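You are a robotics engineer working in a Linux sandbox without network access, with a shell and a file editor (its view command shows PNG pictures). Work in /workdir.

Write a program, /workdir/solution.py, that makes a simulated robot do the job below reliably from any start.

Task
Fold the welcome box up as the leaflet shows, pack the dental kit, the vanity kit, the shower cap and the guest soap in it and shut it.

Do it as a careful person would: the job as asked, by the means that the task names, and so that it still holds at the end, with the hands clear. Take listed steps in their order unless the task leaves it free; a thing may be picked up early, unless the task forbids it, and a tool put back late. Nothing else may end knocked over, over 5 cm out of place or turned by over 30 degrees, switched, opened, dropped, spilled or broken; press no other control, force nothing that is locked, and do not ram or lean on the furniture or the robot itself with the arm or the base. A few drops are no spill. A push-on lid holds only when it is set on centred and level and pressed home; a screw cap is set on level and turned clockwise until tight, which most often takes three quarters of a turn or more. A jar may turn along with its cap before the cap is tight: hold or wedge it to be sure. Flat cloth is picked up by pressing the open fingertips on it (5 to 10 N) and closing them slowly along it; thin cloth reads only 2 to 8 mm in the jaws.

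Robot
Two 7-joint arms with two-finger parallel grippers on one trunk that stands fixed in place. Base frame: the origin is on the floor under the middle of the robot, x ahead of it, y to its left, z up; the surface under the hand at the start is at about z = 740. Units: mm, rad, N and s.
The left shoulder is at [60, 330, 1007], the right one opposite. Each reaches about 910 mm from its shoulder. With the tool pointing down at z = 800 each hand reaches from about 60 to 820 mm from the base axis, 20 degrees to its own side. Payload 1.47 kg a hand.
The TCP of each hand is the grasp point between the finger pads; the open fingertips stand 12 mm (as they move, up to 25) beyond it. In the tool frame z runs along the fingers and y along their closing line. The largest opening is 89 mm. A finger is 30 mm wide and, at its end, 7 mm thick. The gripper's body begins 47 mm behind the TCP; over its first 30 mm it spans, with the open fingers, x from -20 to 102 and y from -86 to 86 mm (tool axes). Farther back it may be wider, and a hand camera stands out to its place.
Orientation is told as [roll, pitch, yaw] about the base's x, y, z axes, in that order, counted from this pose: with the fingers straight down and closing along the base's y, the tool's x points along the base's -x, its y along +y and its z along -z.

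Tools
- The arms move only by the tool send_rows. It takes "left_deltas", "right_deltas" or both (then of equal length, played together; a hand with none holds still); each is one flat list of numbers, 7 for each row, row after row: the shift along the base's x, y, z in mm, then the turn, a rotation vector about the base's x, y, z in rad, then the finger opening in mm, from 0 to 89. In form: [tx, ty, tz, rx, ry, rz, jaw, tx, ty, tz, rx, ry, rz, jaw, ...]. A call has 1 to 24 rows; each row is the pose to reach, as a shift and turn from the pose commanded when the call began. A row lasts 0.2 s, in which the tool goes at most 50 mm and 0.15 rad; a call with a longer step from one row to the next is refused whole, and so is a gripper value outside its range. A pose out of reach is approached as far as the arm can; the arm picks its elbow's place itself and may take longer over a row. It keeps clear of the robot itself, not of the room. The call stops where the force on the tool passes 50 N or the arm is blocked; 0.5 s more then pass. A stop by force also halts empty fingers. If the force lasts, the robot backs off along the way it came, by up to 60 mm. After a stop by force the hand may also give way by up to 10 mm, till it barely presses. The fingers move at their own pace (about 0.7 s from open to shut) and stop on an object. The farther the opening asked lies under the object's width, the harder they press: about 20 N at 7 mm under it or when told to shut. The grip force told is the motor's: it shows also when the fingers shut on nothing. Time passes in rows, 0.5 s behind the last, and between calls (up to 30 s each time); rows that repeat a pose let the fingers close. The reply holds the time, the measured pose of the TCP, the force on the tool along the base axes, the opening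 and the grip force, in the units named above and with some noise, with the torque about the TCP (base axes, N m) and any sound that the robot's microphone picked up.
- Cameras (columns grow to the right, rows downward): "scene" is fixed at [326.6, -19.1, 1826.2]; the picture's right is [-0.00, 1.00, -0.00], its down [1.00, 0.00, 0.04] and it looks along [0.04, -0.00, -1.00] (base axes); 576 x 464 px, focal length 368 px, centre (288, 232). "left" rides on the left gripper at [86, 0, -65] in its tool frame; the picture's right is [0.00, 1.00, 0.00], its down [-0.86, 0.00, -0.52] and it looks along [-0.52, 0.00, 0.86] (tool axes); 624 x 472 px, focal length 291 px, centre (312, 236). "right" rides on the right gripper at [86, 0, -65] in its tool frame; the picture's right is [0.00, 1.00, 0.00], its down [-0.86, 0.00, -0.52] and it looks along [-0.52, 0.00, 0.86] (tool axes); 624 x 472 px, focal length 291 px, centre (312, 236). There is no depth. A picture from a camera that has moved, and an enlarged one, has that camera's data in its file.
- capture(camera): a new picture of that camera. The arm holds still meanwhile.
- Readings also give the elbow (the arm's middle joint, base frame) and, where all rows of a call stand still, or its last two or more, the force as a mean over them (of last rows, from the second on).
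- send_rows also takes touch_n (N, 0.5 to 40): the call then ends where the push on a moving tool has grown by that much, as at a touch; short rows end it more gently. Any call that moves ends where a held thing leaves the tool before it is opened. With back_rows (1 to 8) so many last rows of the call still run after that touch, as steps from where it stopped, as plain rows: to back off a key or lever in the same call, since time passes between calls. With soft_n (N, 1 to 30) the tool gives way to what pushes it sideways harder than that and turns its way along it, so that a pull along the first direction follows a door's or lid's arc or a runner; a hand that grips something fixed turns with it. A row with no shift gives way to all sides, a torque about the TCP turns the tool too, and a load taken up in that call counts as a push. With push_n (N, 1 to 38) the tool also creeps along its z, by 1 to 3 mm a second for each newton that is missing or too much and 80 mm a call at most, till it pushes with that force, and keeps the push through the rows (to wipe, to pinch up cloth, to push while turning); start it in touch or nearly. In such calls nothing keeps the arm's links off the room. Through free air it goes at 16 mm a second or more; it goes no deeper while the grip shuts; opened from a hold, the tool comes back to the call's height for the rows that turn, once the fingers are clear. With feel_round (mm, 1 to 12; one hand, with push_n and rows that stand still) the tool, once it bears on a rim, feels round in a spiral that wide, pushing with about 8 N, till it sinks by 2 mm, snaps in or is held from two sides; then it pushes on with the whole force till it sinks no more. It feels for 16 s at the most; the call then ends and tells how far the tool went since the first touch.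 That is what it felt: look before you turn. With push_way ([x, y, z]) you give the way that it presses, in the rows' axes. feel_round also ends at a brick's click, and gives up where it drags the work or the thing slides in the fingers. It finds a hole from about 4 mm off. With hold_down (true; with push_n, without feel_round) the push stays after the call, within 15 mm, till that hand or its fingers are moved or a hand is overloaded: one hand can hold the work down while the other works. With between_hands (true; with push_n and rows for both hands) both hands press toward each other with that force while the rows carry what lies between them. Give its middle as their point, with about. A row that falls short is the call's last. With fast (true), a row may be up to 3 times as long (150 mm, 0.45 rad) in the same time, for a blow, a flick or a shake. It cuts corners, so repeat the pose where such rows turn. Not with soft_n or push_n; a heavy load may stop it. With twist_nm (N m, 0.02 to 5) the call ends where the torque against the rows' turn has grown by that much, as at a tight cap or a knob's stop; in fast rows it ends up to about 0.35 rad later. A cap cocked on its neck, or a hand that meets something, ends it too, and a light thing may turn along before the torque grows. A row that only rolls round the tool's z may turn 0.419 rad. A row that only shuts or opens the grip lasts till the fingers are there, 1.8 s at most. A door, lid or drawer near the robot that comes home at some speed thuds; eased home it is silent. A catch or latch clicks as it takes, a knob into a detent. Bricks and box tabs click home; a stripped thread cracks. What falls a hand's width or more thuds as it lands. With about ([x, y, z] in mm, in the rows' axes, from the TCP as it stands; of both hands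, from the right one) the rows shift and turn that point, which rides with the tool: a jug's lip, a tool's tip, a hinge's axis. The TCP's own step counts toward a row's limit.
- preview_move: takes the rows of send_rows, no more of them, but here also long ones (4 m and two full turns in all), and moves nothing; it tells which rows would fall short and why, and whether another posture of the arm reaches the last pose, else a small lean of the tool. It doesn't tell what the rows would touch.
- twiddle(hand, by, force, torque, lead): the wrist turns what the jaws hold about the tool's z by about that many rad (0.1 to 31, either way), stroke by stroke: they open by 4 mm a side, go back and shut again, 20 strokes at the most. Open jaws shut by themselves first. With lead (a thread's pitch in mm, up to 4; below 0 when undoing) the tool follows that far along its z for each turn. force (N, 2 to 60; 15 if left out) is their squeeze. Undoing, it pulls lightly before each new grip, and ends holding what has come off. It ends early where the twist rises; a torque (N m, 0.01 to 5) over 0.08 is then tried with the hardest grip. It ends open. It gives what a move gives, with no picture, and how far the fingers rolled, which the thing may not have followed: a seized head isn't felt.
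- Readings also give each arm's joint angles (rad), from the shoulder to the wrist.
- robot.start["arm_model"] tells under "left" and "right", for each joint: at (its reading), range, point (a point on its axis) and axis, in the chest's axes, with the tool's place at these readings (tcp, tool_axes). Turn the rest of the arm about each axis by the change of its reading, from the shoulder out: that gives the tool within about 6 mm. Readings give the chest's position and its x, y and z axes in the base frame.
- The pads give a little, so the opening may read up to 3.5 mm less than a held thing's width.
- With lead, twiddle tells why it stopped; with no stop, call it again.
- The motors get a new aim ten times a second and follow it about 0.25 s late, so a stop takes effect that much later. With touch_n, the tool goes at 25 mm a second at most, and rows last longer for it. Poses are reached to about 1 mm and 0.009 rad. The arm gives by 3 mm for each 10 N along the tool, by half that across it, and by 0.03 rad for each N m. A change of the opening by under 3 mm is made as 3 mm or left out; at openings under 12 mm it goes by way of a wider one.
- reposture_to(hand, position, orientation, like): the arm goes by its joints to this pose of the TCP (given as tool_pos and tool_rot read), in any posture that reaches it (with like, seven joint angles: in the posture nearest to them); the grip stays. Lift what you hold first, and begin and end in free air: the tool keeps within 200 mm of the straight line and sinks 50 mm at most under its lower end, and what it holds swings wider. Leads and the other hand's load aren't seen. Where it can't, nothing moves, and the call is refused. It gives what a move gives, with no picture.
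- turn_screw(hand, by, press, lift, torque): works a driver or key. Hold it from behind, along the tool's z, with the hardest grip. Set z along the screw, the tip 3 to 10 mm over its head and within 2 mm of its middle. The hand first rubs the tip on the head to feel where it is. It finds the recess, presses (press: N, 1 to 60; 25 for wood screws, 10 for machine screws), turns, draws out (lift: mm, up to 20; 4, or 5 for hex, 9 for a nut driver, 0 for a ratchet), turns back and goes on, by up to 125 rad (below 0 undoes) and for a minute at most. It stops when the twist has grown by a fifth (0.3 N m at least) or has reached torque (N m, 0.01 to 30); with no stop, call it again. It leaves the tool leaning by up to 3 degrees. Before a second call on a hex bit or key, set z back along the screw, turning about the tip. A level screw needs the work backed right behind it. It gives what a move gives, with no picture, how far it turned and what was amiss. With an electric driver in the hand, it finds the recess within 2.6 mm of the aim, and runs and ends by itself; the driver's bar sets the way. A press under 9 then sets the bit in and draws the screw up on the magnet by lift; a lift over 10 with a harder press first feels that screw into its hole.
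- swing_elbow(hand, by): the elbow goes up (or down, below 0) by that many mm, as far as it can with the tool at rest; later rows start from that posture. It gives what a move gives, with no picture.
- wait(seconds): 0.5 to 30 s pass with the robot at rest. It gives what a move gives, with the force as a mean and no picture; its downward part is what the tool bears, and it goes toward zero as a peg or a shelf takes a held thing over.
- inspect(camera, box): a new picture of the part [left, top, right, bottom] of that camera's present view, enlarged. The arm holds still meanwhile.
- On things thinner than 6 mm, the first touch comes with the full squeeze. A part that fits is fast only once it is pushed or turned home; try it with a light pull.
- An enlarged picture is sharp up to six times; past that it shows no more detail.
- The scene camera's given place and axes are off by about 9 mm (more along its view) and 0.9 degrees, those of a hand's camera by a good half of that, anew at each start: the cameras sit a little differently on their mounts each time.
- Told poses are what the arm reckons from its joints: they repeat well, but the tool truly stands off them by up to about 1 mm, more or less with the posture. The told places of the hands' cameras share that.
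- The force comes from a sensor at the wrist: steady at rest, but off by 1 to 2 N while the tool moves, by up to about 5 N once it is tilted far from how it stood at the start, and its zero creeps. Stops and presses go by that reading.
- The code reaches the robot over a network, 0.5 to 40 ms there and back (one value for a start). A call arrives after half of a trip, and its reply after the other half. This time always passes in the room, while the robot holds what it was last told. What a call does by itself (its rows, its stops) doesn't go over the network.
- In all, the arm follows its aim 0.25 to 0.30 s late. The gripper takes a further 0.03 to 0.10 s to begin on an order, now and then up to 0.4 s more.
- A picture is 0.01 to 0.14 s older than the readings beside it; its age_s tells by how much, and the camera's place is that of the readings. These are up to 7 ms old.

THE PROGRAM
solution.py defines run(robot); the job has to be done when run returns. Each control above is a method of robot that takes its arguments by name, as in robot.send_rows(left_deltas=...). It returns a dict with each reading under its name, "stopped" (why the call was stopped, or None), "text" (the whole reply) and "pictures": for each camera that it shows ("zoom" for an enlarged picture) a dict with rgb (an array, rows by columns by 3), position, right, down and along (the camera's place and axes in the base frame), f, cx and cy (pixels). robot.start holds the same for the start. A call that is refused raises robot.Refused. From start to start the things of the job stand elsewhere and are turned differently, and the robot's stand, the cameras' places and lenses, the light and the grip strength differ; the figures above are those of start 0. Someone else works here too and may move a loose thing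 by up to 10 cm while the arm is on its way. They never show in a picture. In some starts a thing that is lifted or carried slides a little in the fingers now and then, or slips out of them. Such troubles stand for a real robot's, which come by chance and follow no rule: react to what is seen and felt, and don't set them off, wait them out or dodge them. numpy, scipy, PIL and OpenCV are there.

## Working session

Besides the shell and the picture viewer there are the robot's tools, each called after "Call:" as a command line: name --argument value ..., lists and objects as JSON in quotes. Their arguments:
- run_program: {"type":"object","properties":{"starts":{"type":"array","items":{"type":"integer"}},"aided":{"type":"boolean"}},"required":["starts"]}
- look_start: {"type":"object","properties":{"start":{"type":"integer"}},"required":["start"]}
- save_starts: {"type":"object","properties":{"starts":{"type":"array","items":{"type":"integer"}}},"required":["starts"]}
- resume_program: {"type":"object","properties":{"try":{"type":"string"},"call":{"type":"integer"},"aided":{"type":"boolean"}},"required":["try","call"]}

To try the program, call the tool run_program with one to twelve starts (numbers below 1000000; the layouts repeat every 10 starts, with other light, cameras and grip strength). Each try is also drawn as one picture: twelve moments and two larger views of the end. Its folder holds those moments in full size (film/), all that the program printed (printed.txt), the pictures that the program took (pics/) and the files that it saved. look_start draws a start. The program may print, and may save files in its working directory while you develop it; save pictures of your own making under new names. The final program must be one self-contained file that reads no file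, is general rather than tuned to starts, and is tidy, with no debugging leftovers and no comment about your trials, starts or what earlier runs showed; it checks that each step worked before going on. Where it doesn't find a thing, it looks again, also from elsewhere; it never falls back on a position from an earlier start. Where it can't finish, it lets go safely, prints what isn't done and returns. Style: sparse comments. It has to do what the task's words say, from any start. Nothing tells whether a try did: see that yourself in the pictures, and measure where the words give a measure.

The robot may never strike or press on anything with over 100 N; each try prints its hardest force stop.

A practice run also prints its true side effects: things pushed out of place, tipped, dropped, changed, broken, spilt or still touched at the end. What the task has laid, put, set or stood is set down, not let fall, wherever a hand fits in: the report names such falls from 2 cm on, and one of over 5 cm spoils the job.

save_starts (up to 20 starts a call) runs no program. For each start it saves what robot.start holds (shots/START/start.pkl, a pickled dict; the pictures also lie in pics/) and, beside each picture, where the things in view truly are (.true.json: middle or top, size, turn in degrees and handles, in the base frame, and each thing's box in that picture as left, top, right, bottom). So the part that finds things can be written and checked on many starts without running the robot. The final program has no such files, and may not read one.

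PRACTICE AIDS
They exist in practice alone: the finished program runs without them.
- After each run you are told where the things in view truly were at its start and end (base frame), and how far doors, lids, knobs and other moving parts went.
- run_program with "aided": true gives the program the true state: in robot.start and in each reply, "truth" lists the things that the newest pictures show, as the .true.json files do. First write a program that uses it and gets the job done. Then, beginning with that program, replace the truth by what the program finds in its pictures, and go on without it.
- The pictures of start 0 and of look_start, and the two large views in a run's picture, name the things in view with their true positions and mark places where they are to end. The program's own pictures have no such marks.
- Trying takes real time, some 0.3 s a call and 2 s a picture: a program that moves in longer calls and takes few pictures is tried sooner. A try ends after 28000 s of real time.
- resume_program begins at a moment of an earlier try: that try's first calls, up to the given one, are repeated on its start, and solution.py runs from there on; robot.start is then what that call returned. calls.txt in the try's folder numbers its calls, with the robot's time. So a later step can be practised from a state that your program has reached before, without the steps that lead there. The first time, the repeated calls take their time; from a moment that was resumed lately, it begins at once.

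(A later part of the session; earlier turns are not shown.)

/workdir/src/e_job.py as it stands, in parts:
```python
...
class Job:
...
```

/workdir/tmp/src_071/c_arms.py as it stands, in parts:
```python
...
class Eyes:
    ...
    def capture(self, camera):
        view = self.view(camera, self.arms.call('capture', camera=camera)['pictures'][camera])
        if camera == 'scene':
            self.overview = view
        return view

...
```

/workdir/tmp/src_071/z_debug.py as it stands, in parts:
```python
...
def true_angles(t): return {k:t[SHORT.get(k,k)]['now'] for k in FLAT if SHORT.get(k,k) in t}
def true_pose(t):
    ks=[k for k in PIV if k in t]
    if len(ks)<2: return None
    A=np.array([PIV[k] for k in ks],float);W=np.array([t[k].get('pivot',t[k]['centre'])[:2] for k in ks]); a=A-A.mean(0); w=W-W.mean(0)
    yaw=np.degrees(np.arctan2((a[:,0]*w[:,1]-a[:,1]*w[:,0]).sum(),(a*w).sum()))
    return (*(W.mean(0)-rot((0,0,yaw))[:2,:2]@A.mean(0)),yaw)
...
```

```bash
cd /workdir && cat src/a_geometry.py && cat src/z_debug.py && cat build.py && for f in tmp/x3.py tmp/x4.py tmp/x7.py tmp/x8.py lg.sh fl.sh sl.sh; do echo "--- $f"; cat $f; done
```

```text
"""Fold the welcome box, pack the four amenities and shut it.

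Box frame: origin on the table under the floor's middle, X to the right, Y toward
the lid, Z up. Lengths are in mm, angles in degrees.
"""
import functools

import cv2
import numpy as np
from scipy.spatial.transform import Rotation

TABLE = 740.0
LEFT, RIGHT = 'left', 'right'
SIGN = {RIGHT: 1, LEFT: -1}
OTHER = {RIGHT: LEFT, LEFT: RIGHT}
UP = np.array([0.0, 0.0, 1.0])


class Trouble(Exception):
    """A step did not work out."""


# ---------------------------------------------------------------- geometry

def vec(*a):
    return np.array(a, float)


def unit(v):
    return np.asarray(v, float) / max(np.linalg.norm(v), 1e-9)


def sin(a):
    return np.sin(np.radians(a))


def cos(a):
    return np.cos(np.radians(a))


def wrap(a, period=360):
    return (a + period / 2) % period - period / 2


def rot(v):
    """Rotation matrix of a rotation vector in degrees."""
    a = np.linalg.norm(v)
    x, y, z = unit(v)
    K = np.array([[0, -z, y], [z, 0, -x], [-y, x, 0]])
    return np.eye(3) + sin(a) * K + (1 - cos(a)) * K @ K


def rotvec(R):
    return Rotation.from_matrix(R).as_rotvec()


def axes(z, x):
    z = unit(z)
    x = unit(x - z * (x @ z))
    return np.stack([x, np.cross(z, x), z], 1)


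def tip_length(jaw):
    """How far the fingertips stand beyond the TCP at an opening."""
    q = np.linspace(0.87, 0, 60)
    opening = 2 * (9 + 35.465 * np.cos(q) - 42.039 * np.sin(q))
    return float(np.interp(jaw, opening, 35.465 * np.sin(q) + 42.039 * np.cos(q) - 29.9))


class Frame:
    def __init__(self, origin, R):
        self.origin, self.R = origin, R

    @staticmethod
    def on_table(x, y, yaw):
        return Frame(vec(x, y, TABLE), rot((0, 0, yaw)))

    @property
    def yaw(self):
        return np.degrees(np.arctan2(self.R[1, 0], self.R[0, 0]))

    def point(self, *p):
        return self.origin + self.R @ vec(*p)

    def way(self, *d):
        return self.R @ vec(*d)

    def world(self, points):
        return self.origin + points @ self.R.T

    def local(self, points):
        return (points - self.origin) @ self.R

    def shifted(self, *p):
        return Frame(self.point(*p), self.R)

    def hinged(self, pivot, turn):
        R = self.R @ rot(turn)
        return Frame(self.point(*pivot) - R @ vec(*pivot), R)

    def tilted(self, a):
        return Frame(self.origin, self.R @ rot((a, 0, 0)))

    def lid(self, opening):
        """Lid frame (Y along the lid, Z inward): the back wall takes the first 90 degrees."""
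        wall = self.shifted(0, 69.5, 1).tilted(min(opening, 90))
        return wall.shifted(0, 51.5, 0).tilted(max(opening - 90, 0))

    def aim(self, hand, p, roll=0, lean=0, pitch=0, jaw=0, offset=(0, 0)):
        """Hand pose with the fingertips at p; X counts toward the hand's own side.

        At roll 0 the jaws close along X, at 90 along Y. Lean tips the wrist outward,
        pitch toward the front. The offset, in tool x and y, is the point that is put at p.
        """
        M = self.R @ np.diag([SIGN[hand], 1, 1])
        L = M @ rot((0, lean, 0)) @ rot((pitch, 0, 0))
        x, y, z = L @ vec(sin(roll), cos(roll), 0), L @ vec(cos(roll), -sin(roll), 0), -L @ UP
        tcp = self.origin + M @ vec(*p) - offset[0] * x - offset[1] * y - tip_length(jaw) * z
        return tcp, axes(z, x), jaw


BENCH = Frame.on_table(0, 0, -90)


def mirrored(half):
    return half + [(-x, y) for x, y in half[::-1]]


def make_panels():
    """name: (parent, point on the crease, crease axis, outline on the flat blank)"""
    panels = {
        'floor': (None, None, None, mirrored([(96, -69.5), (96, 69.5)])),
        'front': ('floor', (0, -69.5, 1), (-1, 0, 0), mirrored([(96, -121.5), (96, -69.5)])),
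        'top': ('front', (0, -121.5, 1), (-1, 0, 0), mirrored([(93.5, -126), (93.5, -121.5)])),
        'inner': ('top', (0, -126, 1), (-1, 0, 0), mirrored(
            [(36, -177), (38, -179), (68, -179), (70, -177), (90.5, -177), (93.5, -126)])),
        'back': ('floor', (0, 69.5, 1), (1, 0, 0), mirrored([(96, 69.5), (96, 121)])),
        'lid': ('back', (0, 121, 1), (1, 0, 0), mirrored([(92.5, 121), (92.5, 253)])),
        'flap': ('lid', (0, 253, 1), (1, 0, 0), mirrored([(88, 253), (76, 297)])),
    }
    side = [(96, -67.5), (148, -67.5), (148, 67.5), (96, 67.5)]
    wing = [(92.5, 126), (100.5, 128), (111.5, 136), (124.5, 151), (137, 175), (137, 230.5), (92.5, 248)]
    for hand, s in SIGN.items():
        panels[f'{hand} side'] = ('floor', (s * 96, 0, 1), (0, -s, 0), [(s * x, y) for x, y in side])
        panels[f'{hand} wing'] = ('lid', (s * 92.5, 0, 1), (0, -s, 0), [(s * x, y) for x, y in wing])
        for end, e, tip in (('front', -1, 127), ('back', 1, 124)):
            ear = [(98, 67.5), (146.5, 67.5), (146.5, tip - 20), (136.5, tip), (98, tip)]
            panels[f'{hand} {end} ear'] = (
                f'{hand} side', (0, e * 67.5, 1), (e, 0, 0), [(s * x, e * y) for x, y in ear])
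    return {k: (*v[:3], np.array([(x, y, 1) for x, y in v[3]], float)) for k, v in panels.items()}


PANELS = make_panels()
FLAT = {name: 0.0 for name in PANELS if name != 'floor'}

# length, width, height
ITEMS = {
    'dental kit': (150, 30, 19),
    'vanity kit': (84, 42, 18),
    'shower cap': (66, 44, 18),
    'guest soap': (58, 40, 19),
}


def frame_of(state):
    return Frame.on_table(state['x'], state['y'], state['yaw'])


def panel_frames(state):
    frames = {'floor': frame_of(state)}
    for name, (parent, pivot, axis, _) in PANELS.items():
        if parent:
            frames[name] = frames[parent].hinged(pivot, vec(*axis) * state[name])
    return frames


def box_faces(state, eye):
    """The face of each panel that is turned to the eye."""
    faces = []
    for name, F in panel_frames(state).items():
        faces.append(F.world(PANELS[name][3] + UP * np.sign(F.local(eye)[2] - 1)))
    return faces


def item_frame(name, item):
    """The item's middle, with X along its length; z is the height of its underside were it lying flat."""
    F = frame_of(item).shifted(0, 0, item['z'] + ITEMS[name][2] / 2)
    return Frame(F.origin, F.R @ rot((0, item.get('pitch', 0), 0)) @ rot((item.get('roll', 0), 0, 0)))


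def item_faces(name, item, top_only=False):
    length, width, height = ITEMS[name]
    foot = np.array([(x, y, -height / 2) for x, y in mirrored([(length / 2, -width / 2), (length / 2, width / 2)])])
    top = foot + UP * height
    sides = [np.array([foot[i - 1], foot[i], top[i], top[i - 1]]) for i in range(4)]
    faces = [item_frame(name, item).world(face) for face in [top] + sides]
    return faces[:1] if top_only else faces


def item_tilt(name, item):
    return np.degrees(np.arccos(min(abs(item_frame(name, item).R[2, 2]), 1)))

# ======== DEV ONLY ========
import pickle, traceback
RESUME = None
TRIES = 1
FINE = 0
STOP_AFTER = None
SHORT = {'front':'front wall','top':'wall top','inner':'inner wall','back':'back wall','flap':'lid flap','left wing':'left lid wing','right wing':'right lid wing'}
PIV={'left side':(-96,0),'right side':(96,0),'front wall':(0,-69.5),'back wall':(0,69.5),'welcome box':(0,0)}
LOG=open('log.txt','w'); JL=open('joints.txt','w'); NC=[0]; TR={}; LAST={}
def log(*a): print(*a,file=LOG); LOG.flush()
def ab(k): return ''.join(w[0] for w in k.split()).upper() if ' ' in k else k[:3]
def true_angles(t): return {k:t[SHORT.get(k,k)]['now'] for k in FLAT if SHORT.get(k,k) in t}
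def true_pose(t):
    ks=[k for k in PIV if k in t]
    if len(ks)<2: return None
    A=np.array([PIV[k] for k in ks],float);W=np.array([t[k].get('pivot',t[k]['centre'])[:2] for k in ks]); a=A-A.mean(0); w=W-W.mean(0)
    yaw=np.degrees(np.arctan2((a[:,0]*w[:,1]-a[:,1]*w[:,0]).sum(),(a*w).sum()))
    return (*(W.mean(0)-rot((0,0,yaw))[:2,:2]@A.mean(0)),yaw)
_call=Arms.call
def call(self,control,**kw):
    r=_call(self,control,**kw); NC[0]+=1
    t={x['name'].replace('welcome box ',''):x for x in r.get('truth',[])}; TR.update(t)
    who=[f.name for f in traceback.extract_stack() if f.name not in('call','send','move','go','travel','run','attempt','<module>','<lambda>','wrapper','dev_run','_run_code','_run_module_as_main')][-2:]
    o=f"{NC[0]} {self.reply['clock']:.1f} {control[:4]} {'/'.join(who)}"
    for h in SIGN:
        if h+'_deltas' in kw: o+=f" |{h[0]} {np.round(r[h+'_tool_pos']).astype(int).tolist()} F={np.round(r[h+'_contact_force'],1).tolist()} w={r[h+'_gripper_width']}"+(f" g={r[h+'_gripper_force']}" if r[h+'_gripper_force']>2 else '')
    if control in('send_rows','wait'):
        A={k:round(v) for k,v in true_angles(t).items()}; o+=' '+' '.join(f'{ab(k)}={v}' for k,v in A.items() if abs(v-LAST.get(k,0))>=2)
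        LAST.update({k:v for k,v in A.items() if abs(v-LAST.get(k,0))>=2})
        p=true_pose(t)
        if FINE and p: o+=f' BOX={np.round(p,1).tolist()} '+'/'.join(str(true_angles(t).get(k)) for k in('back','lid','flap'))
        if FINE and 'right_deltas' in kw: o+=' j7=%.2f'%r['right_joint angles'][6]; R0=self.goal[RIGHT][1]; o+=' rot=%.3f'%np.linalg.norm(rotvec(self.pose(RIGHT)[1]@(Rotation.from_rotvec(kw['right_deltas'][-4:-1]).as_matrix()@R0).T))
    for k in r:
        if 'reach' in k or 'heard' in k: o+=f' NOTE {k[:5]} {r[k]}'
    if r.get('stopped'): o+=' STOP '+r['stopped'][:110]
    log(o)
    if control in('send_rows','reposture_to'): print(NC[0],who[-1],*[h[0]+str(np.round(r[h+'_joint angles'],1).tolist()) for h in SIGN if h+'_deltas' in kw or kw.get('hand')==h],file=JL); JL.flush()
    return r
Arms.call=call
_obs=Job.observe; OBS=[]
def observe(self,*hands,folds=()):
    before=dict(self.box); TR.clear(); n0=NC[0]
    try: box=_obs(self,*hands,folds=folds)
    finally: OBS.append(dict(n0=n0,n1=NC[0],before=before,after=dict(self.box),folds=folds,truth=dict(TR),hands=hands,solids={h:self.arms.solids(h) for h in SIGN},mounts=dict(self.eyes.mounts))); pickle.dump(OBS,open('obs.pkl','wb'))
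    p=true_pose(TR); A=true_angles(TR)
    log('   OBS',np.round([box['x'],box['y'],box['yaw']],1).tolist(),'err',p and np.round([box['x']-p[0],box['y']-p[1],wrap(box['yaw']-p[2])],1).tolist(),' '.join(f"{ab(k)}={box[k]:.0f}/{A.get(k,np.nan):.0f}" for k in FLAT if k in folds or abs(box[k]-A.get(k,box[k]))>6))
    return box
Job.observe=observe
_find=find_item
def find_item(view,name,region,z=0.0,least=0.55):
    f=_find(view,name,region,z,least); t=TR.get(name)
    if z==12: return f
    log('   ITEM',name,view.camera,f and (np.round([f['x'],f['y'],f['yaw'],f['score'],f['share']],2).tolist(), t and np.round([f['x']-t['centre'][0],f['y']-t['centre'][1],wrap(f['yaw']-t['yaw'],180),t['tilt']],1).tolist()))
    return f
_tum=find_tumbled; TUM=[]
def find_tumbled(views,name,region):
    import time; t0=time.process_time(); f=_tum(views,name,region); t=TR.get(name)
    TUM.append(dict(n=NC[0],name=name,region=region,truth=t,hidden=[v.hidden for v in views],mounts=dict(views[0].mounts),cam=views[0].camera,pics=[dict(rgb=v.rgb.astype(np.uint8),position=v.told.origin,right=v.told.R[:,0],down=v.told.R[:,1],along=v.told.R[:,2],f=v.f,cx=v.centre[0],cy=v.centre[1]) for v in views])); pickle.dump(TUM,open('tum.pkl','wb'))
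    log('   TUMB',name,f and (np.round([f['yaw'],f['pitch'],f['roll'],f['share']],2).tolist(),'tilt',round(item_tilt(name,f)),'err',t and (item_frame(name,f).origin-t['centre']).round().tolist()),'true',t and (t['yaw'],t['tilt']),f'{time.process_time()-t0:.1f}s')
    return f
_off=Job.offset_in_hand
def offset_in_hand(self,hand,name):
    o=_off(self,hand,name); t=TR.get(name); P=self.arms.pose(hand)[0]
    log('   INHAND',name,o.round(1).tolist(),t and ((vec(*t['centre'])-P+UP*(8+tip_length(ITEMS[name][1])-ITEMS[name][2]/2)).round(1).tolist(),t['tilt']))
    return o
Job.offset_in_hand=offset_in_hand
def run(robot):
    job=Job(robot); steps=job.steps(); first=0; SN={}
    if RESUME:
        first=RESUME['step']; NC[0]=RESUME['call']; job.box,job.items,job.edge,job.edge_slope,job.holder=RESUME['job']; job.eyes.mounts.update(RESUME['mounts'])
        job.arms.goal={h:(np.array(p),np.array(q),j) for h,(p,q,j) in RESUME['goal'].items()}; job.eyes.capture('scene')
    for i,(label,step,folds) in list(enumerate(steps))[first:]:
        pl=lambda d:d and {k:float(v) for k,v in d.items()}
        SN[i]=dict(step=i,call=NC[0],job=(pl(job.box),{k:pl(v) for k,v in job.items.items()},job.edge and float(job.edge),float(job.edge_slope),job.holder),mounts=pl(job.eyes.mounts),goal={h:(p.tolist(),q.tolist(),float(j)) for h,(p,q,j) in job.arms.goal.items()})
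        pickle.dump(SN,open('snaps.pkl','wb')); log('=====',i,label,'call',NC[0])
        if not job.attempt(label,step,folds,TRIES): print('Not done:',label); break
        if STOP_AFTER==i: break
    job.eyes.capture('scene'); job.eyes.capture(RIGHT); job.eyes.capture(LEFT)
    print('end',{ab(k):round(v) for k,v in true_angles(TR).items()})
    log('END',{ab(k):round(v) for k,v in true_angles(TR).items()},{n:(job.B.local(vec(*TR[n]['centre'])).round().tolist(),TR[n]['tilt']) for n in ITEMS if n in TR})
#!/usr/bin/env python3
# build.py final | dev [tries=N] [stop=N] [resume=RUNDIR:STEP]
import sys,glob,pickle,py_compile
src=''.join(open(f).read() for f in sorted(glob.glob('/workdir/src/[a-y]_*.py')))
if sys.argv[1]=='dev':
    src+=open('/workdir/src/z_debug.py').read(); o=dict(a.split('=') for a in sys.argv[2:])
    if 'tries' in o: src+=f"TRIES={o['tries']}\n"
    if 'stop' in o: src+=f"STOP_AFTER={o['stop']}\n"
    if 'resume' in o:
        d,k=o['resume'].split(':'); s=pickle.load(open(f'/workdir/runs/{d}/snaps.pkl','rb'))[int(k)]; src+=f'RESUME={s!r}\n'; print('resume try',d,'call',s['call'])
    if 'extra' in o: src+=open(o['extra']).read()
open('/workdir/solution.py','w').write(src); py_compile.compile('/workdir/solution.py',doraise=True)
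--- tmp/x3.py
FINE=1
--- tmp/x4.py
FINE=1
def run(robot):
    job=Job(robot); NC[0]=RESUME['call']; job.box,job.items,job.edge,job.edge_slope,job.holder=RESUME['job']; job.eyes.mounts.update(RESUME['mounts'])
    job.eyes.capture('scene'); job.observe(LEFT,RIGHT,folds=LID)
    if not job.attempt(*job.steps()[11],1): print('Not done')
    job.arms.wait(30); job.eyes.capture('scene'); print('end',{ab(k):round(v) for k,v in true_angles(TR).items()})
--- tmp/x7.py
FINE=1
def run(robot):
    job=Job(robot); job.edge=276.0
    for c in ('scene','left','right'): job.eyes.capture(c)
    def obs(*hands,folds=()):
        TR.clear()
        for c in ('scene',*hands): job.eyes.capture(c)
        job.box.update(zip(('x','y','yaw'),true_pose(TR))); job.box.update({k:v for k,v in true_angles(TR).items() if k in folds})
    job.observe=obs; obs(LEFT,RIGHT,folds=FLAT); print(job.box)
    if not job.attempt(*job.steps()[11],1): print('Not done')
--- tmp/x8.py
FINE=1
def run(robot):
    job=Job(robot); job.edge=276.0
    for c in ('scene','left','right'): job.eyes.capture(c)
    def obs(*hands,folds=()):
        TR.clear()
        for c in ('scene',*hands): job.eyes.capture(c)
        job.box.update(zip(('x','y','yaw'),true_pose(TR))); job.box.update({k:v for k,v in true_angles(TR).items() if k in folds})
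    job.observe=obs; obs(LEFT,RIGHT,folds=FLAT); job.box.update(front=90,top=90,inner=90); job.box.update(dict.fromkeys(EARS,90))
    if not job.attempt(*job.steps()[6],2): print('Not done')
--- lg.sh
#!/bin/bash
# lg.sh RUN [from-line-regex] : compact log
d=$(ls -d /workdir/runs/$(printf %03d $1)_* | head -1); [ -n "$3" ] && d=/workdir/runs/$(printf %03d $1)_start$3
sed -n "/${2:-=====}/,\$p" $d/log.txt | grep -v ' capt \| insp ' | sed 's/ send / /; s/, /,/g; s/STOP stopped in row/STOP row/; s/: the force on the tool changed by as much.*/ touch/' | cut -c1-200
--- fl.sh
#!/bin/bash
./lg.sh "$@" | sed -E '/OBS/! s/ (bac|lid|fla|[LR][A-Z]+|top|inn|fro)=[0-9-]+//g; s/ rot=0.00[0-9]//; s/ g=[0-9.]+//; s/shut\///' | cut -c1-170
--- sl.sh
#!/bin/bash
./lg.sh "$@" | sed -E 's/ [0-9.None-]+\/[0-9.None-]+\/[0-9.None-]+//; s/ j7=[0-9.-]+//; s/ rot=0.0[01][0-9]//' | cut -c1-180
```

```bash
cd /workdir && cat reach.py | head -90; ./build.py dev extra=tmp/x8.py
```

```text
import glob, numpy as np, traceback, collections, sys
src=''.join(open(f).read() for f in sorted(glob.glob('/workdir/src/[a-y]_*.py')))
G={}; exec(src,G); globals().update(G)
SH={'left':vec(60,330,1007),'right':vec(60,-330,1007)}
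def wrist(h,P,Q):
    z=Q[:,2]; c=P-247*z; d=SH[h]-c; return c+76*unit(d-z*(d@z))
REC=[]
class FA(Arms):
    def __init__(s):
        s.goal={h:BENCH.aim(h,(250,500,210),roll=90,lean=20,jaw=89) for h in SIGN}; s.clicks=2; s.reply={}
    def call(s,*a,**k): return {}
    def pose(s,h): return s.goal[h][:2]
    def width(s,h): return min(s.goal[h][2],7)
    def unwind(s,h): pass
    def send(s,rows,**o):
        fr=[f for f in traceback.extract_stack() if f.filename=='<string>' and f.name not in('move','go','travel','grip','lift','bear_down','stand_back','<lambda>','carry')]
        for h,ps in rows.items():
            for p in ps: REC.append((fr[-1].name,fr[-1].lineno,h,p))
            s.goal[h]=ps[-1]
        return ''
G['require']=lambda *a:None
def job(x,y,yaw,edge=377,**folds):
    j=Job.__new__(Job); j.arms=FA(); j.box={**FLAT,'x':x,'y':y,'yaw':yaw,**folds}; j.edge=edge; j.edge_slope=0; j.items={}; j.held={}; j.holder=None
    j.approach=lambda h,p:j.arms.travel({h:p},850); j.observe=lambda *a,**k:j.box
    return j
def report(lim=70):
    out=collections.OrderedDict()
    for n,l,h,p in REC:
        w=wrist(h,p[0],p[1]); d=np.linalg.norm(w-SH[h]); k=(n,l,h[0]); o=out.setdefault(k,[999,999,999])
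        o[0]=min(o[0],649-d); o[1]=min(o[1],d); o[2]=min(o[2],np.hypot(*(w-SH[h])[:2]))
    REC.clear()
    return ' '.join(f"{n}:{l}{h}[{'far%d'%o[0] if o[0]<lim else 'near%d'%o[2]}]" for (n,l,h),o in out.items() if o[0]<lim or o[2]<215)
if __name__=='__main__':
    for x,y,yaw in ((420,0,-90),(420,20,-97),(455,0,-90),(490,0,-90),(497,25,-82),(497,-25,-98),(520,0,-90)):
        print('BOX',x,y,yaw)
        j=job(x,y,yaw); j.slide_to=lambda *a:None; j.holder=RIGHT; j.fold_ears(); j.fold_front(); j.lock_tabs(); print('  tray',report())
        j.fold_lid(); print('  lid',report())
        j.box['back']=34; j.shut(); print('  shut',report())
```

Call:
resume_program --try "071_start110" --call 222 --aided true

```text
start 110: the program ran to its end; ended at 431 s after 37 calls; force stops 0; side effects: none; picture: runs/078_start110/film.png
truly, at the start (base frame, mm): welcome box middle [432.0, -39.0, 741.0], turned -81.0 degrees; dental kit middle [541.0, -299.0, 749.0], turned 64.0 degrees; welcome box inside top [433.0, -39.0, 742.0], turned -81.0 degrees; vanity kit middle [386.0, -393.0, 749.0], turned -180.0 degrees; shower cap middle [618.0, 246.0, 749.0], turned 68.0 degrees; guest soap middle [347.0, 252.0, 749.0], turned 49.0 degrees; welcome box right side middle [450.0, -160.0, 741.0], turned to 0.0 degrees (shut 90.0, open 0.0); welcome box right front ear middle [354.0, -174.0, 741.0], turned to -0.0 degrees (shut 90.0, open 0.0); welcome box left side middle [414.0, 82.0, 741.0], turned to 0.0 degrees (shut 90.0, open 0.0); welcome box left front ear middle [318.0, 67.0, 741.0], turned to -0.0 degrees (shut 90.0, open 0.0); welcome box right back ear middle [544.0, -146.0, 741.0], turned to 0.0 degrees (shut 90.0, open 0.0); welcome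 box front wall middle [337.0, -53.0, 741.0], turned to -0.0 degrees (shut 90.0, open 0.0); welcome box left back ear middle [508.0, 95.0, 741.0], turned to 0.0 degrees (shut 90.0, open 0.0); welcome box wall top middle [309.0, -58.0, 741.0], turned to -0.0 degrees (shut 90.0, open 0.0); welcome box inner wall middle [281.0, -62.0, 741.0], turned to -0.0 degrees (shut 90.0, open 0.0); welcome box back wall middle [526.0, -25.0, 741.0], turned to -0.0 degrees (shut 90.0, open 0.0)
truly, at the end (base frame, mm): welcome box middle [436.0, -10.0, 741.0], turned -90.0 degrees; dental kit middle [541.0, -299.0, 749.0], turned 64.0 degrees; welcome box inside top [437.0, -10.0, 742.0], turned -90.0 degrees; vanity kit middle [386.0, -393.0, 749.0], turned -180.0 degrees; shower cap middle [618.0, 268.0, 749.0], turned 67.0 degrees; guest soap middle [339.0, 323.0, 749.0], turned 52.0 degrees; welcome box right lid wing middle [586.0, -101.0, 831.0], turned to 95.7 degrees (shut 90.0, open 0.0); welcome box left lid wing middle [586.0, 80.0, 831.0], turned to 95.1 degrees (shut 90.0, open 0.0); welcome box right side middle [435.0, -107.0, 767.0], turned to 89.1 degrees (shut 90.0, open 0.0); welcome box left side middle [436.0, 86.0, 767.0], turned to 89.2 degrees (shut 90.0, open 0.0); welcome box right back ear middle [503.0, -79.0, 767.0], turned to 89.3 degrees (shut 90.0, open 0.0); welcome box left back ear middle [502.0, 58.0, 767.0], turned to 91.4 degrees (shut 90.0, open 0.0); welcome box lid flap middle [643.0, -11.0, 881.0], turned to 53.1 degrees (shut 90.0, open 0.0); welcome box lid middle [597.0, -11.0, 815.0], turned to 9.4 degrees (shut 90.0, open 0.0); welcome box wall top middle [368.0, -10.0, 793.0], turned to 87.0 degrees (shut 90.0, open 0.0); welcome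 box back wall middle [527.0, -11.0, 755.0], turned to 33.4 degrees (shut 90.0, open 0.0)
truly, parts that move: welcome box right side turns from 90 (shut) to 0 (open) degrees: 0 at the start, 0 to 89.2 on the way, 89.1 at the end; welcome box right front ear turns from 90 (shut) to 0 (open) degrees: -0 at the start, -0 to 89.6 on the way, 89.6 at the end; welcome box left side turns from 90 (shut) to 0 (open) degrees: 0 at the start, 0 to 89.2 on the way, 89.2 at the end; welcome box left front ear turns from 90 (shut) to 0 (open) degrees: -0 at the start, -0 to -0 on the way, -0 at the end; welcome box right back ear turns from 90 (shut) to 0 (open) degrees: 0 at the start, 0 to 89.4 on the way, 89.3 at the end; welcome box front wall turns from 90 (shut) to 0 (open) degrees: -0 at the start, -0 to 90.5 on the way, 89.5 at the end; welcome box left back ear turns from 90 (shut) to 0 (open) degrees: 0 at the start, 0 to 92.1 on the way, 91.4 at the end; welcome box wall top turns from 90 (shut) to 0 (open) degrees: -0 at the start, -0 to 90.3 on the way, 87 at the end
```

```bash
cd /workdir && ./fl.sh 78 '^[0-9]'; cat runs/078_start110/printed.txt
```

```text
7 366.7 grip_front/approach |l [360,31,830] F=[0.2,-1.5,0.2] w=32.0 BOX=[425.2,-1.8,-92.3] -0.1/0.1/None
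10 368.8 raise_lid/grip_front |l [359,31,780] F=[-0.3,-1.1,0.3] w=32.0  BOX=[425.2,-1.8,-92.3] -0.1/0.1/None
11 370.2 grip_front/grip |l [359,31,780] F=[-0.1,-1.3,0.3] w=6.5  BOX=[424.8,-2.0,-92.4] 0.0/-0.0/None
12 371.4 raise_lid/grip_front |l [374,30,780] F=[-0.8,-1.0,0.5] w=6.5  BOX=[440.6,0.2,-90.3] -0.0/0.0/None
13 373.3 raise_lid/lift_lid |l [357,30,778] F=[-0.9,-0.7,1.4] w=6.5 BOX=[434.4,0.0,-90.2] -2.7/-1.1/None
14 378.3 raise_lid/lift_lid |r [617,-130,856] F=[4.1,5.4,-2.9] w=59.6  BOX=[435.6,1.0,-90.0] None/-1.1/0.0 j7=-1.39
15 379.9 lift_lid/grip |r [617,-130,856] F=[4.4,5.4,-2.8] w=2.0  BOX=[435.6,1.0,-90.0] None/-1.1/0.0 j7=-1.39
16 382.9 raise_lid/lift_lid |r [614,-135,829] F=[11.1,2.4,-2.9] w=2.3 |l [371,29,782] F=[-7.3,1.8,7.6] w=7.2 g=28.3 BOX=[439.6,-2.0,-90.9] None/18.0/0.0 j7=-1.72 rot=0.02
17 385.7 raise_lid/lift_lid |r [511,-131,874] F=[6.1,4.5,-1.1] w=2.0 BOX=[439.4,0.2,-90.3] 85.1/5.8/None j7=-2.71 rot=0.013
18 386.9 raise_lid/grip |r [511,-131,872] F=[4.2,5.4,-2.9] w=14.0 BOX=[440.2,1.0,-90.0] 76.2/18.0/None j7=-2.70
19 387.7 fold_lid/raise_lid |r [511,-89,873] F=[4.6,3.5,-2.4] w=14.0  BOX=[440.6,1.1,-89.8] None/19.2/0.0 j7=-2.71
20 388.9 raise_lid/grip |r [512,-89,874] F=[5.8,3.1,-0.2] w=2.9 BOX=[440.1,1.0,-90.0] None/3.9/0.0 j7=-2.71 rot=0.013
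21 390.3 raise_lid/grip |l [374,30,779] F=[-0.7,-1.1,0.4] w=30.4 BOX=[428.6,3.0,-90.9] None/16.0/0.0
22 391.3 raise_lid/lift |l [374,31,850] F=[0.0,-1.4,0.4] w=30.4 BOX=[425.4,3.0,-90.9] 70.5/19.2/0.0
23 395.5 fold_lid/fold_flap |l [473,19,938] F=[0.0,-1.2,1.8] w=0.0 BOX=[423.9,1.9,-90.6] 68.7/21.1/106.6
24 396.7 fold_lid/fold_flap |l [501,20,998] F=[0.1,-1.6,0.6] w=0.0 BOX=[423.3,3.0,-90.8] 68.2/21.1/53.6
25 402.1 fold_lid/fold_wings |l [517,203,886] F=[-1.1,-1.8,-0.9] w=50.0  BOX=[422.6,3.0,-90.9] 67.5/21.8/53.6
26 405.9 fold_lid/fold_wings |l [501,69,872] F=[-1.7,-0.3,-0.9] w=22.3 BOX=[421.6,1.9,-90.4] 67.2/22.0/53.6
27 407.3 fold_wings/grip |r [510,-89,873] F=[3.8,4.7,-2.9] w=40.0 BOX=[422.4,1.1,-89.6] 67.0/22.0/53.6 j7=-2.71
28 409.3 fold_lid/fold_wings |r [561,-147,873] F=[3.9,4.9,-2.7] w=50.0  BOX=[422.1,1.0,-90.0] 66.9/22.0/53.6 j7=-2.61
29 412.2 fold_lid/fold_wings |r [504,-68,873] F=[4.5,4.6,-3.0] w=16.4 |l [502,68,872] F=[-1.7,-1.8,-1.3] w=22.3 BOX=[421.6,-6.9,-90.2] 66.3/22.5/53.3 j7=-2.72 STOP row 10
30 413.0 fold_lid/fold_wings |r [503,-68,873] F=[3.9,6.4,-3.2] w=16.4 |l [501,69,872] F=[-1.5,-3.9,-0.9] w=22.9  BOX=[421.1,-7.0,-90.0] 66.3/22.5/53.3 j7=-2.72
31 419.5 wait fold_wings/wait  BOX=[421.6,-6.9,-90.2] 66.3/22.5/53.3
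32 423.5 fold_lid |r [589,-190,850] F=[3.7,5.7,-3.0] w=59.6 |l [589,191,849] F=[-1.7,-2.0,-0.9] w=59.6 BOX=[435.6,-10.1,-90.4] 33.4/9.4/53.1 j7=-1.73
33 428.7 fold_lid/stand_back |r [472,-254,962] F=[1.0,1.0,-0.8] w=88.7 |l [471,254,961] F=[0.5,-1.2,0.0] w=88.7  BOX=[435.6,-10.1,-90.4] 33.4/9.4/53.1 j7=1.37
34 430.4 repo unwind/swing_to
```

```bash
cd /workdir && ./sl.sh 78 '^[0-9]' | head -14 | cut -c1-260; grep -m3 -n 'BE=' runs/078_start110/log.txt | cut -c1-400
```

```text
7 366.7 grip_front/approach |l [360,31,830] F=[0.2,-1.5,0.2] w=32.0 fro=90 top=90 inn=90 RS=89 RBE=79 LS=89 LBE=92 BOX=[425.2,-1.8,-92.3]
10 368.8 raise_lid/grip_front |l [359,31,780] F=[-0.3,-1.1,0.3] w=32.0  BOX=[425.2,-1.8,-92.3]
11 370.2 grip_front/grip |l [359,31,780] F=[-0.1,-1.3,0.3] w=6.5 g=28.0  BOX=[424.8,-2.0,-92.4]
12 371.4 raise_lid/grip_front |l [374,30,780] F=[-0.8,-1.0,0.5] w=6.5 g=28.2  BOX=[440.6,0.2,-90.3]
13 373.3 raise_lid/lift_lid |l [357,30,778] F=[-0.9,-0.7,1.4] w=6.5 g=27.9 bac=-3 BOX=[434.4,0.0,-90.2]
14 378.3 raise_lid/lift_lid |r [617,-130,856] F=[4.1,5.4,-2.9] w=59.6  BOX=[435.6,1.0,-90.0]
15 379.9 lift_lid/grip |r [617,-130,856] F=[4.4,5.4,-2.8] w=2.0 g=24.0  BOX=[435.6,1.0,-90.0]
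16 382.9 raise_lid/lift_lid |r [614,-135,829] F=[11.1,2.4,-2.9] w=2.3 g=24.4 |l [371,29,782] F=[-7.3,1.8,7.6] w=7.2 g=28.3 lid=18 BOX=[439.6,-2.0,-90.9] rot=0.028
17 385.7 raise_lid/lift_lid |r [511,-131,874] F=[6.1,4.5,-1.1] w=2.0 g=23.8 top=87 inn=94 bac=85 lid=6 RBE=89 BOX=[439.4,0.2,-90.3]
18 386.9 raise_lid/grip |r [511,-131,872] F=[4.2,5.4,-2.9] w=14.0 bac=76 lid=18 BOX=[440.2,1.0,-90.0]
19 387.7 fold_lid/raise_lid |r [511,-89,873] F=[4.6,3.5,-2.4] w=14.0  BOX=[440.6,1.1,-89.8]
20 388.9 raise_lid/grip |r [512,-89,874] F=[5.8,3.1,-0.2] w=2.9 g=25.0 lid=4 RW=-5 BOX=[440.1,1.0,-90.0]
21 390.3 raise_lid/grip |l [374,30,779] F=[-0.7,-1.1,0.4] w=30.4 inn=92 lid=16 BOX=[428.6,3.0,-90.9]
22 391.3 raise_lid/lift |l [374,31,850] F=[0.0,-1.4,0.4] w=30.4 bac=70 lid=19 BOX=[425.4,3.0,-90.9]
7:7 366.7 send grip_front/approach |l [360, 31, 830] F=[0.2, -1.5, 0.2] w=32.0 fro=90 top=90 inn=90 RS=89 RBE=79 LS=89 LBE=92 BOX=[425.2, -1.8, -92.3] -0.1/0.1/None
17:17 385.7 send raise_lid/lift_lid |r [511, -131, 874] F=[6.1, 4.5, -1.1] w=2.0 g=23.8 top=87 inn=94 bac=85 lid=6 RBE=89 BOX=[439.4, 0.2, -90.3] 85.1/5.8/None j7=-2.71 rot=0.013
```

```bash
cd /workdir && for d in runs/055_* runs/061_* runs/072_*; do echo "$d $(grep -h 'OBS.*RBE=.*LBE' $d/log.txt | tail -1 | sed 's/.*\] //') | $(sed -n '/===== 3/,/===== 6/p' $d/log.txt | grep -v OBS | grep -o '[LR]BE=[0-9]*' | tr '\n' ' ') | $(sed -n '/===== 6/,/===== 7/p' $d/log.txt | grep lift_lid | grep -o 'lid=[0-9-]*\|[LR]BE=[0-9]*' | tr '\n' ' ')"; done
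```

```text
runs/055_start30 RFE=91/91 RBE=91/90 LFE=93/92 LBE=91/90 | RBE=159 RBE=90 LBE=158 LBE=90  | lid=4 
runs/055_start31 RFE=91/90 RBE=91/90 LFE=92/92 LBE=94/91 | RBE=160 RBE=91 LBE=160 LBE=91  | lid=4 
runs/055_start32 RFE=91/91 RBE=95/92 LS=119/80 LFE=89/91 LBE=91/90 | LBE=160 LBE=91 RBE=160 RBE=92  | lid=4 
runs/055_start33 RFE=91/91 RBE=92/91 LFE=91/90 LBE=92/91 | RBE=160 RBE=91 LBE=160 LBE=91  | lid=3 
runs/055_start34 RFE=90/90 RBE=91/91 LFE=93/91 LBE=90/90 | RBE=159 RBE=91 LBE=159 LBE=90  | lid=2 
runs/055_start36 RS=108/77 RFE=92/92 RBE=90/90 LFE=93/91 LBE=94/91 | RBE=160 RBE=90 LBE=159 LBE=91  | lid=4 
runs/055_start39 RFE=90/90 RBE=91/90 LFE=93/92 LBE=91/91 | LBE=160 LBE=91 RBE=158 RBE=90  | lid=3 
runs/061_start48 RS=119/79 RFE=86/91 RBE=88/89 LFE=92/91 LBE=89/89 | LBE=160 LBE=91 LBE=89 RBE=157 RBE=89  | lid=5 
runs/061_start50 RFE=91/91 RBE=92/90 LFE=92/91 LBE=91/90 | RBE=158 RBE=90 LBE=159 LBE=90  | 
runs/061_start52 RFE=90/90 RBE=94/90 LS=116/79 LFE=99/92 LBE=88/88 | LBE=158 LBE=90 LBE=88 RBE=158 RBE=90  | lid=3 
runs/061_start55 RFE=91/91 RBE=90/90 LFE=90/91 LBE=91/89 | LBE=158 LBE=89 RBE=159 RBE=90  | lid=3 
runs/072_start110 RFE=92/92 RBE=87/86 LFE=93/92 LBE=96/92 | RBE=158 RBE=90 RBE=86 LBE=160 LBE=92  | 
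runs/072_start114 RS=122/81 RFE=88/90 RBE=90/90 LFE=92/91 LBE=91/90 | RBE=159 RBE=90 LBE=159 LBE=90  | lid=4 
```

```bash
cd /workdir && ./sl.sh 72 '===== 3' 110 | sed -n '1,/===== 4/p' | cut -c1-200; cat runs/071_start110/printed.txt; sed -n '100,160p' runs/071_start110/calls.txt | cut -c1-150
```

```text
===== 3 fold in the ears call 141
142 221.3 slide_to/drag |l [419,46,747] F=[2.4,-4.8,11.4] w=91.3  BOX=[418.2,3.8,-97.4]
143 222.3 slide_to/drag |l [419,47,747] F=[-1.8,-3.8,14.9] w=91.3  BOX=[418.0,4.6,-97.1]
   OBS [419.2,5.5,-97.7] err [1.2,0.9,-0.6] LS=82/72
146 225.4 slide_to/drag |l [422,42,745] F=[0.3,-2.6,14.3] w=91.3  BOX=[427.6,1.0,-90.9]
   OBS [428.7,0.7,-91.2] err [1.1,-0.3,-0.3] LS=84/72
149 228.7 fold_ears/fold_ear |r [311,-130,774] F=[0.5,0.3,-0.4] w=0.0 g=22.9  BOX=[427.6,1.0,-90.9]
150 232.6 fold_ears/fold_ear |r [395,-64,776] F=[0.3,0.4,0.6] w=0.0 g=22.4 RS=80 RFE=160 BOX=[427.6,1.0,-90.9]
151 236.1 wait fold_ear/wait  BOX=[427.6,1.0,-90.9]
152 238.9 fold_ears/fold_ear |r [331,-53,835] F=[0.6,-0.5,0.5] w=0.0 g=22.1 RFE=92 BOX=[427.6,1.0,-90.9]
153 242.2 fold_ears/fold_ear |r [542,-134,775] F=[0.5,0.4,-0.3] w=0.0 g=22.9  BOX=[427.6,1.0,-90.9]
154 245.3 fold_ears/fold_ear |r [460,-65,776] F=[0.1,0.5,0.3] w=0.0 g=22.7 RBE=158 BOX=[427.6,1.0,-90.9]
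155 248.8 wait fold_ear/wait  BOX=[427.6,1.0,-90.9]
156 250.8 fold_ears/fold_ear |r [525,-57,835] F=[-0.4,0.7,-0.2] w=0.0 g=22.9 RBE=90 BOX=[427.6,1.0,-90.9]
157 253.2 fold_ears/stand_back |r [459,-253,963] F=[0.7,0.7,-0.9] w=88.7  BOX=[427.6,1.0,-90.9]
158 254.3 stand_back/lift |l [419,46,805] F=[-0.4,-1.0,-0.3] w=88.7  BOX=[425.6,3.0,-90.9] STOP row 2 (left hand): the held thing left the tool; the commanded pose is now the measu
159 255.1 stand_back/lift |l [422,42,815] F=[-0.3,-0.7,-0.7] w=88.7  BOX=[425.6,3.0,-90.9]
160 257.5 press/stand_back |l [459,254,961] F=[-0.3,-1.0,-0.4] w=88.7  BOX=[425.6,3.0,-90.9]
161 260.5 fold_ears/press |r [428,-51,772] F=[0.4,0.3,-0.4] w=59.6  BOX=[425.6,3.0,-90.9]
162 261.8 fold_ears/press |r [429,-51,766] F=[0.4,0.1,-0.1] w=59.6  BOX=[426.0,3.0,-91.1] STOP row 1 (right hand) touch
163 263.0 press/bear_down |r [430,-51,764] F=[-3.2,-2.5,16.6] w=61.9 g=6.2 RBE=86 BOX=[426.0,3.0,-91.1]
   OBS [427.1,3.7,-91.2] err [1.1,0.7,-0.1] 
166 265.4 fold_ears/fold_ear |l [314,139,774] F=[0.1,-1.6,-0.3] w=0.0 g=20.3  BOX=[426.0,3.0,-91.1]
167 268.5 fold_ears/fold_ear |l [396,70,774] F=[0.0,-1.2,-0.4] w=0.0 g=19.8 LS=81 LFE=161 BOX=[426.4,3.0,-90.9]
168 272.1 wait fold_ear/wait  BOX=[426.4,3.0,-90.9]
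169 274.9 fold_ears/fold_ear |l [332,62,834] F=[-0.4,-0.9,-0.7] w=0.0 g=20.2 LFE=92 BOX=[426.4,3.0,-90.9]
170 278.1 fold_ears/fold_ear |l [545,134,774] F=[-0.1,-1.2,0.0] w=0.0 g=19.6  BOX=[426.4,3.0,-90.9]
171 281.9 fold_ears/fold_ear |l [462,69,774] F=[0.5,-1.0,-0.2] w=0.0 g=19.8 LBE=160 BOX=[426.4,3.2,-91.0]
172 285.5 wait fold_ear/wait  BOX=[426.4,3.2,-91.0]
173 287.6 fold_ears/fold_ear |l [526,58,834] F=[0.5,-1.4,0.0] w=0.0 g=20.2 LBE=92 BOX=[426.4,3.6,-91.0]
174 289.8 fold_ears/stand_back |l [457,254,961] F=[-0.3,-1.1,-0.2] w=88.7  BOX=[426.4,3.8,-91.0]
175 290.8 stand_back/lift |r [428,-52,826] F=[0.2,0.3,-0.8] w=59.6  BOX=[426.0,3.0,-91.1] STOP row 2 (right hand): the held thing left the tool; the commanded pose is n
176 292.4 stand_back/lift |r [430,-50,834] F=[0.3,0.6,-0.3] w=59.6  BOX=[426.0,3.0,-91.1]
177 295.4 fold_ears/stand_back |r [457,-254,961] F=[0.8,0.9,-0.8] w=88.7  BOX=[426.0,3.0,-91.1]
   OBS [427.2,3.6,-91.1] err [1.2,0.6,-0.1] RFE=92/92 RBE=87/86 LFE=93/92 LBE=96/92
===== 4 fold the front wall call 180
Trying to fold in the ears: a move ended early (stopped in row 7 (left hand): the force on the tool passed its limit at 50 N (the readings are from after the stop); the commanded pose is now the measured one).
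Trying to fold the back wall, wings and flap: the lid was not gripped.
Trying to shut the box: the wings did not go into the box.
Trying to shut the box: the lid did not come over.
The box is folded, packed and shut.
100 166.1 s inspect
101 166.1 s capture
102 166.4 s capture
103 166.6 s inspect
104 171.2 s send_rows
105 171.2 s inspect
106 171.3 s capture
107 172.7 s send_rows
108 173.5 s send_rows
109 176.5 s send_rows
110 178.4 s reposture_to
111 180.6 s send_rows
112 181.8 s send_rows
113 183.0 s send_rows
114 183.0 s inspect
115 183.1 s capture
116 186.1 s send_rows
117 186.1 s inspect
118 186.2 s capture
119 189.2 s send_rows
120 189.2 s inspect
121 189.3 s capture
122 192.3 s send_rows
123 192.3 s inspect
124 192.4 s capture
125 195.4 s send_rows
126 197.3 s send_rows
127 201.1 s send_rows
128 209.7 s wait
129 211.4 s send_rows
130 214.6 s send_rows
131 214.6 s inspect
132 214.7 s capture
133 220.5 s send_rows
134 221.5 s send_rows
135 221.5 s inspect
136 221.6 s capture
137 224.6 s send_rows
138 224.6 s inspect
139 224.7 s capture
140 227.2 s send_rows
141 230.3 s send_rows
142 233.8 s wait
143 236.0 s send_rows
144 238.4 s send_rows
145 241.5 s send_rows
146 245.1 s wait
147 247.1 s send_rows
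148 250.1 s send_rows
149 251.1 s send_rows
150 251.8 s send_rows
151 254.4 s send_rows
152 257.5 s send_rows
153 258.6 s send_rows
154 259.8 s send_rows
155 259.8 s inspect
156 259.9 s capture
157 262.4 s send_rows
158 264.4 s send_rows
159 265.4 s send_rows
160 267.7 s send_rows
```

```bash
cd /workdir && cat > tmp/x9.py <<'E'
FINE=1
def run(robot):
    job=Job(robot)
    for k,v in robot.start.items():
        if k.startswith(('left','right')): print(k,v)
    for c in ('scene','left','right'): job.eyes.capture(c)
    print(true_pose(TR),true_angles(TR))
E
./build.py dev extra=tmp/x9.py
```

```text
(no output)
```

Call:
resume_program --try "071_start110" --call 158 --aided true

```text
start 110: the program ran to its end; ended at 265 s after 3 calls; force stops 1, the hardest at 50 N; side effects: none; picture: runs/079_start110/film.png
truly, at the start (base frame, mm): welcome box middle [432.0, -39.0, 741.0], turned -81.0 degrees; dental kit middle [541.0, -299.0, 749.0], turned 64.0 degrees; welcome box inside top [433.0, -39.0, 742.0], turned -81.0 degrees; vanity kit middle [386.0, -393.0, 749.0], turned -180.0 degrees; shower cap middle [618.0, 246.0, 749.0], turned 68.0 degrees; guest soap middle [347.0, 252.0, 749.0], turned 49.0 degrees; welcome box right side middle [450.0, -160.0, 741.0], turned to 0.0 degrees (shut 90.0, open 0.0); welcome box right front ear middle [354.0, -174.0, 741.0], turned to -0.0 degrees (shut 90.0, open 0.0); welcome box left side middle [414.0, 82.0, 741.0], turned to 0.0 degrees (shut 90.0, open 0.0); welcome box left front ear middle [318.0, 67.0, 741.0], turned to -0.0 degrees (shut 90.0, open 0.0); welcome box right back ear middle [544.0, -146.0, 741.0], turned to 0.0 degrees (shut 90.0, open 0.0); welcome box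 front wall middle [337.0, -53.0, 741.0], turned to -0.0 degrees (shut 90.0, open 0.0); welcome box left back ear middle [508.0, 95.0, 741.0], turned to 0.0 degrees (shut 90.0, open 0.0); welcome box wall top middle [309.0, -58.0, 741.0], turned to -0.0 degrees (shut 90.0, open 0.0); welcome box inner wall middle [281.0, -62.0, 741.0], turned to -0.0 degrees (shut 90.0, open 0.0); welcome box back wall middle [526.0, -25.0, 741.0], turned to -0.0 degrees (shut 90.0, open 0.0)
truly, at the end (base frame, mm): welcome box middle [423.0, 3.0, 741.0], turned -92.0 degrees; dental kit middle [541.0, -299.0, 749.0], turned 64.0 degrees; welcome box inside top [424.0, 3.0, 742.0], turned -92.0 degrees; vanity kit middle [386.0, -393.0, 749.0], turned -180.0 degrees; shower cap middle [618.0, 268.0, 749.0], turned 67.0 degrees; welcome box right side middle [419.0, -97.0, 767.0], turned to 80.6 degrees (shut 90.0, open 0.0); welcome box left front ear middle [330.0, 111.0, 765.0], turned to -0.2 degrees (shut 90.0, open 0.0); welcome box right back ear middle [488.0, -72.0, 771.0], turned to 88.5 degrees (shut 90.0, open 0.0); welcome box right front ear middle [353.0, -66.0, 771.0], turned to 91.0 degrees (shut 90.0, open 0.0); welcome box back wall middle [518.0, 0.0, 741.0], turned to -0.0 degrees (shut 90.0, open 0.0); welcome box front wall middle [327.0, 7.0, 741.0], turned to 0.2 degrees (shut 90.0, open 0.0); welcome box left side middle [426.0, 107.0, 766.0], turned to 71.0 degrees (shut 90.0, open 0.0); welcome box wall top middle [299.0, 8.0, 741.0], turned to -0.0 degrees (shut 90.0, open 0.0); welcome box inner wall middle [271.0, 9.0, 741.0], turned to -0.0 degrees (shut 90.0, open 0.0); welcome box left back ear middle [521.0, 104.0, 765.0], turned to -0.7 degrees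 (shut 90.0, open 0.0); welcome box lid middle [610.0, -4.0, 741.0], turned to 0.0 degrees (shut 90.0, open 0.0)
truly, parts that move: welcome box right side turns from 90 (shut) to 0 (open) degrees: 0 at the start, 0 to 142.9 on the way, 80.6 at the end; welcome box right front ear turns from 90 (shut) to 0 (open) degrees: -0 at the start, -10.6 to 159.5 on the way, 91 at the end; welcome box left side turns from 90 (shut) to 0 (open) degrees: 0 at the start, 0 to 143.7 on the way, 71 at the end; welcome box left front ear turns from 90 (shut) to 0 (open) degrees: -0 at the start, -12.2 to 0.1 on the way, -0.2 at the end; welcome box right back ear turns from 90 (shut) to 0 (open) degrees: 0 at the start, -10.5 to 161 on the way, 88.5 at the end; welcome box front wall turns from 90 (shut) to 0 (open) degrees: -0 at the start, -0 to 0.2 on the way, 0.2 at the end; welcome box left back ear turns from 90 (shut) to 0 (open) degrees: 0 at the start, -12.2 to 0.1 on the way, -0.7 at the end; welcome box wall top turns from 90 (shut) to 0 (open) degrees: -0 at the start, -0 to -0 on the way, -0 at the end
left_tool_pos [313.6, 139.6, 806.1]
left_tool_rot [-0.002, -0.206, -1.615]
left_contact_force [-0.2, -1.2, -0.4]
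left_mean force [-0.17, -1.17, -0.39]
left_torque [0.16, -0.04, 0.03]
left_gripper_width 0.0
left_gripper_force 0.0
left_joint angles [0.531, -0.234, 0.073, 2.855, 0.452, 0.45, 1.726]
left_elbow [43.0, 335.0, 1304.0]
right_tool_pos [422.5, -52.3, 764.1]
right_tool_rot [0.007, -0.187, 1.53]
right_contact_force [0.3, 0.3, -0.4]
right_mean force [0.38, 0.34, 0.01]
right_torque [-0.03, 0.05, 0.01]
right_gripper_width 76.0
right_gripper_force 0.0
right_joint angles [0.129, 0.323, 0.468, 2.395, 0.038, 0.356, 2.143]
right_elbow [193.1, -289.1, 1270.0]
right joints allow a turn about the tool's z of [1.222, -6.109]
(np.float64(422.6), np.float64(3.0), np.float64(-92.21994760656546)) {'front': 0.2, 'top': -0.0, 'inner': -0.0, 'back': -0.0, 'lid': 0.0, 'right side': 80.6, 'right front ear': 91.0, 'right back ear': 88.5, 'left side': 71.0, 'left front ear': -0.2, 'left back ear': -0.7}
```

```bash
cd /workdir && ls runs/079_start110/pics runs/079_start110/film | head -40; cat pm.py | head -30
```

```text
runs/079_start110/film:
00_0s.png
01_18s.png
02_39s.png
03_59s.png
04_80s.png
05_97s.png
06_116s.png
07_140s.png
08_171s.png
09_210s.png
10_247s.png
11_265s.png

runs/079_start110/pics:
191_scene.json
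191_scene.png
192_left.json
192_left.png
193_right.json
193_right.png
import sys,glob
from PIL import Image,ImageDraw
d=sys.argv[1]; cols=int(sys.argv[2]); w=int(sys.argv[3]); h=w*3//4; ns=sys.argv[4:]
W=Image.new('RGB',(cols*w,-(-len(ns)//cols)*h))
for i,n in enumerate(ns):
    f=glob.glob(f'runs/{d}/pics/{int(n):03d}_*.png')[0]
    im=Image.open(f).resize((w,h)); ImageDraw.Draw(im).text((3,3),f.split('/')[-1][:-4],fill='yellow'); W.paste(im,(i%cols*w,i//cols*h))
W.save('tmp/m.png')
```

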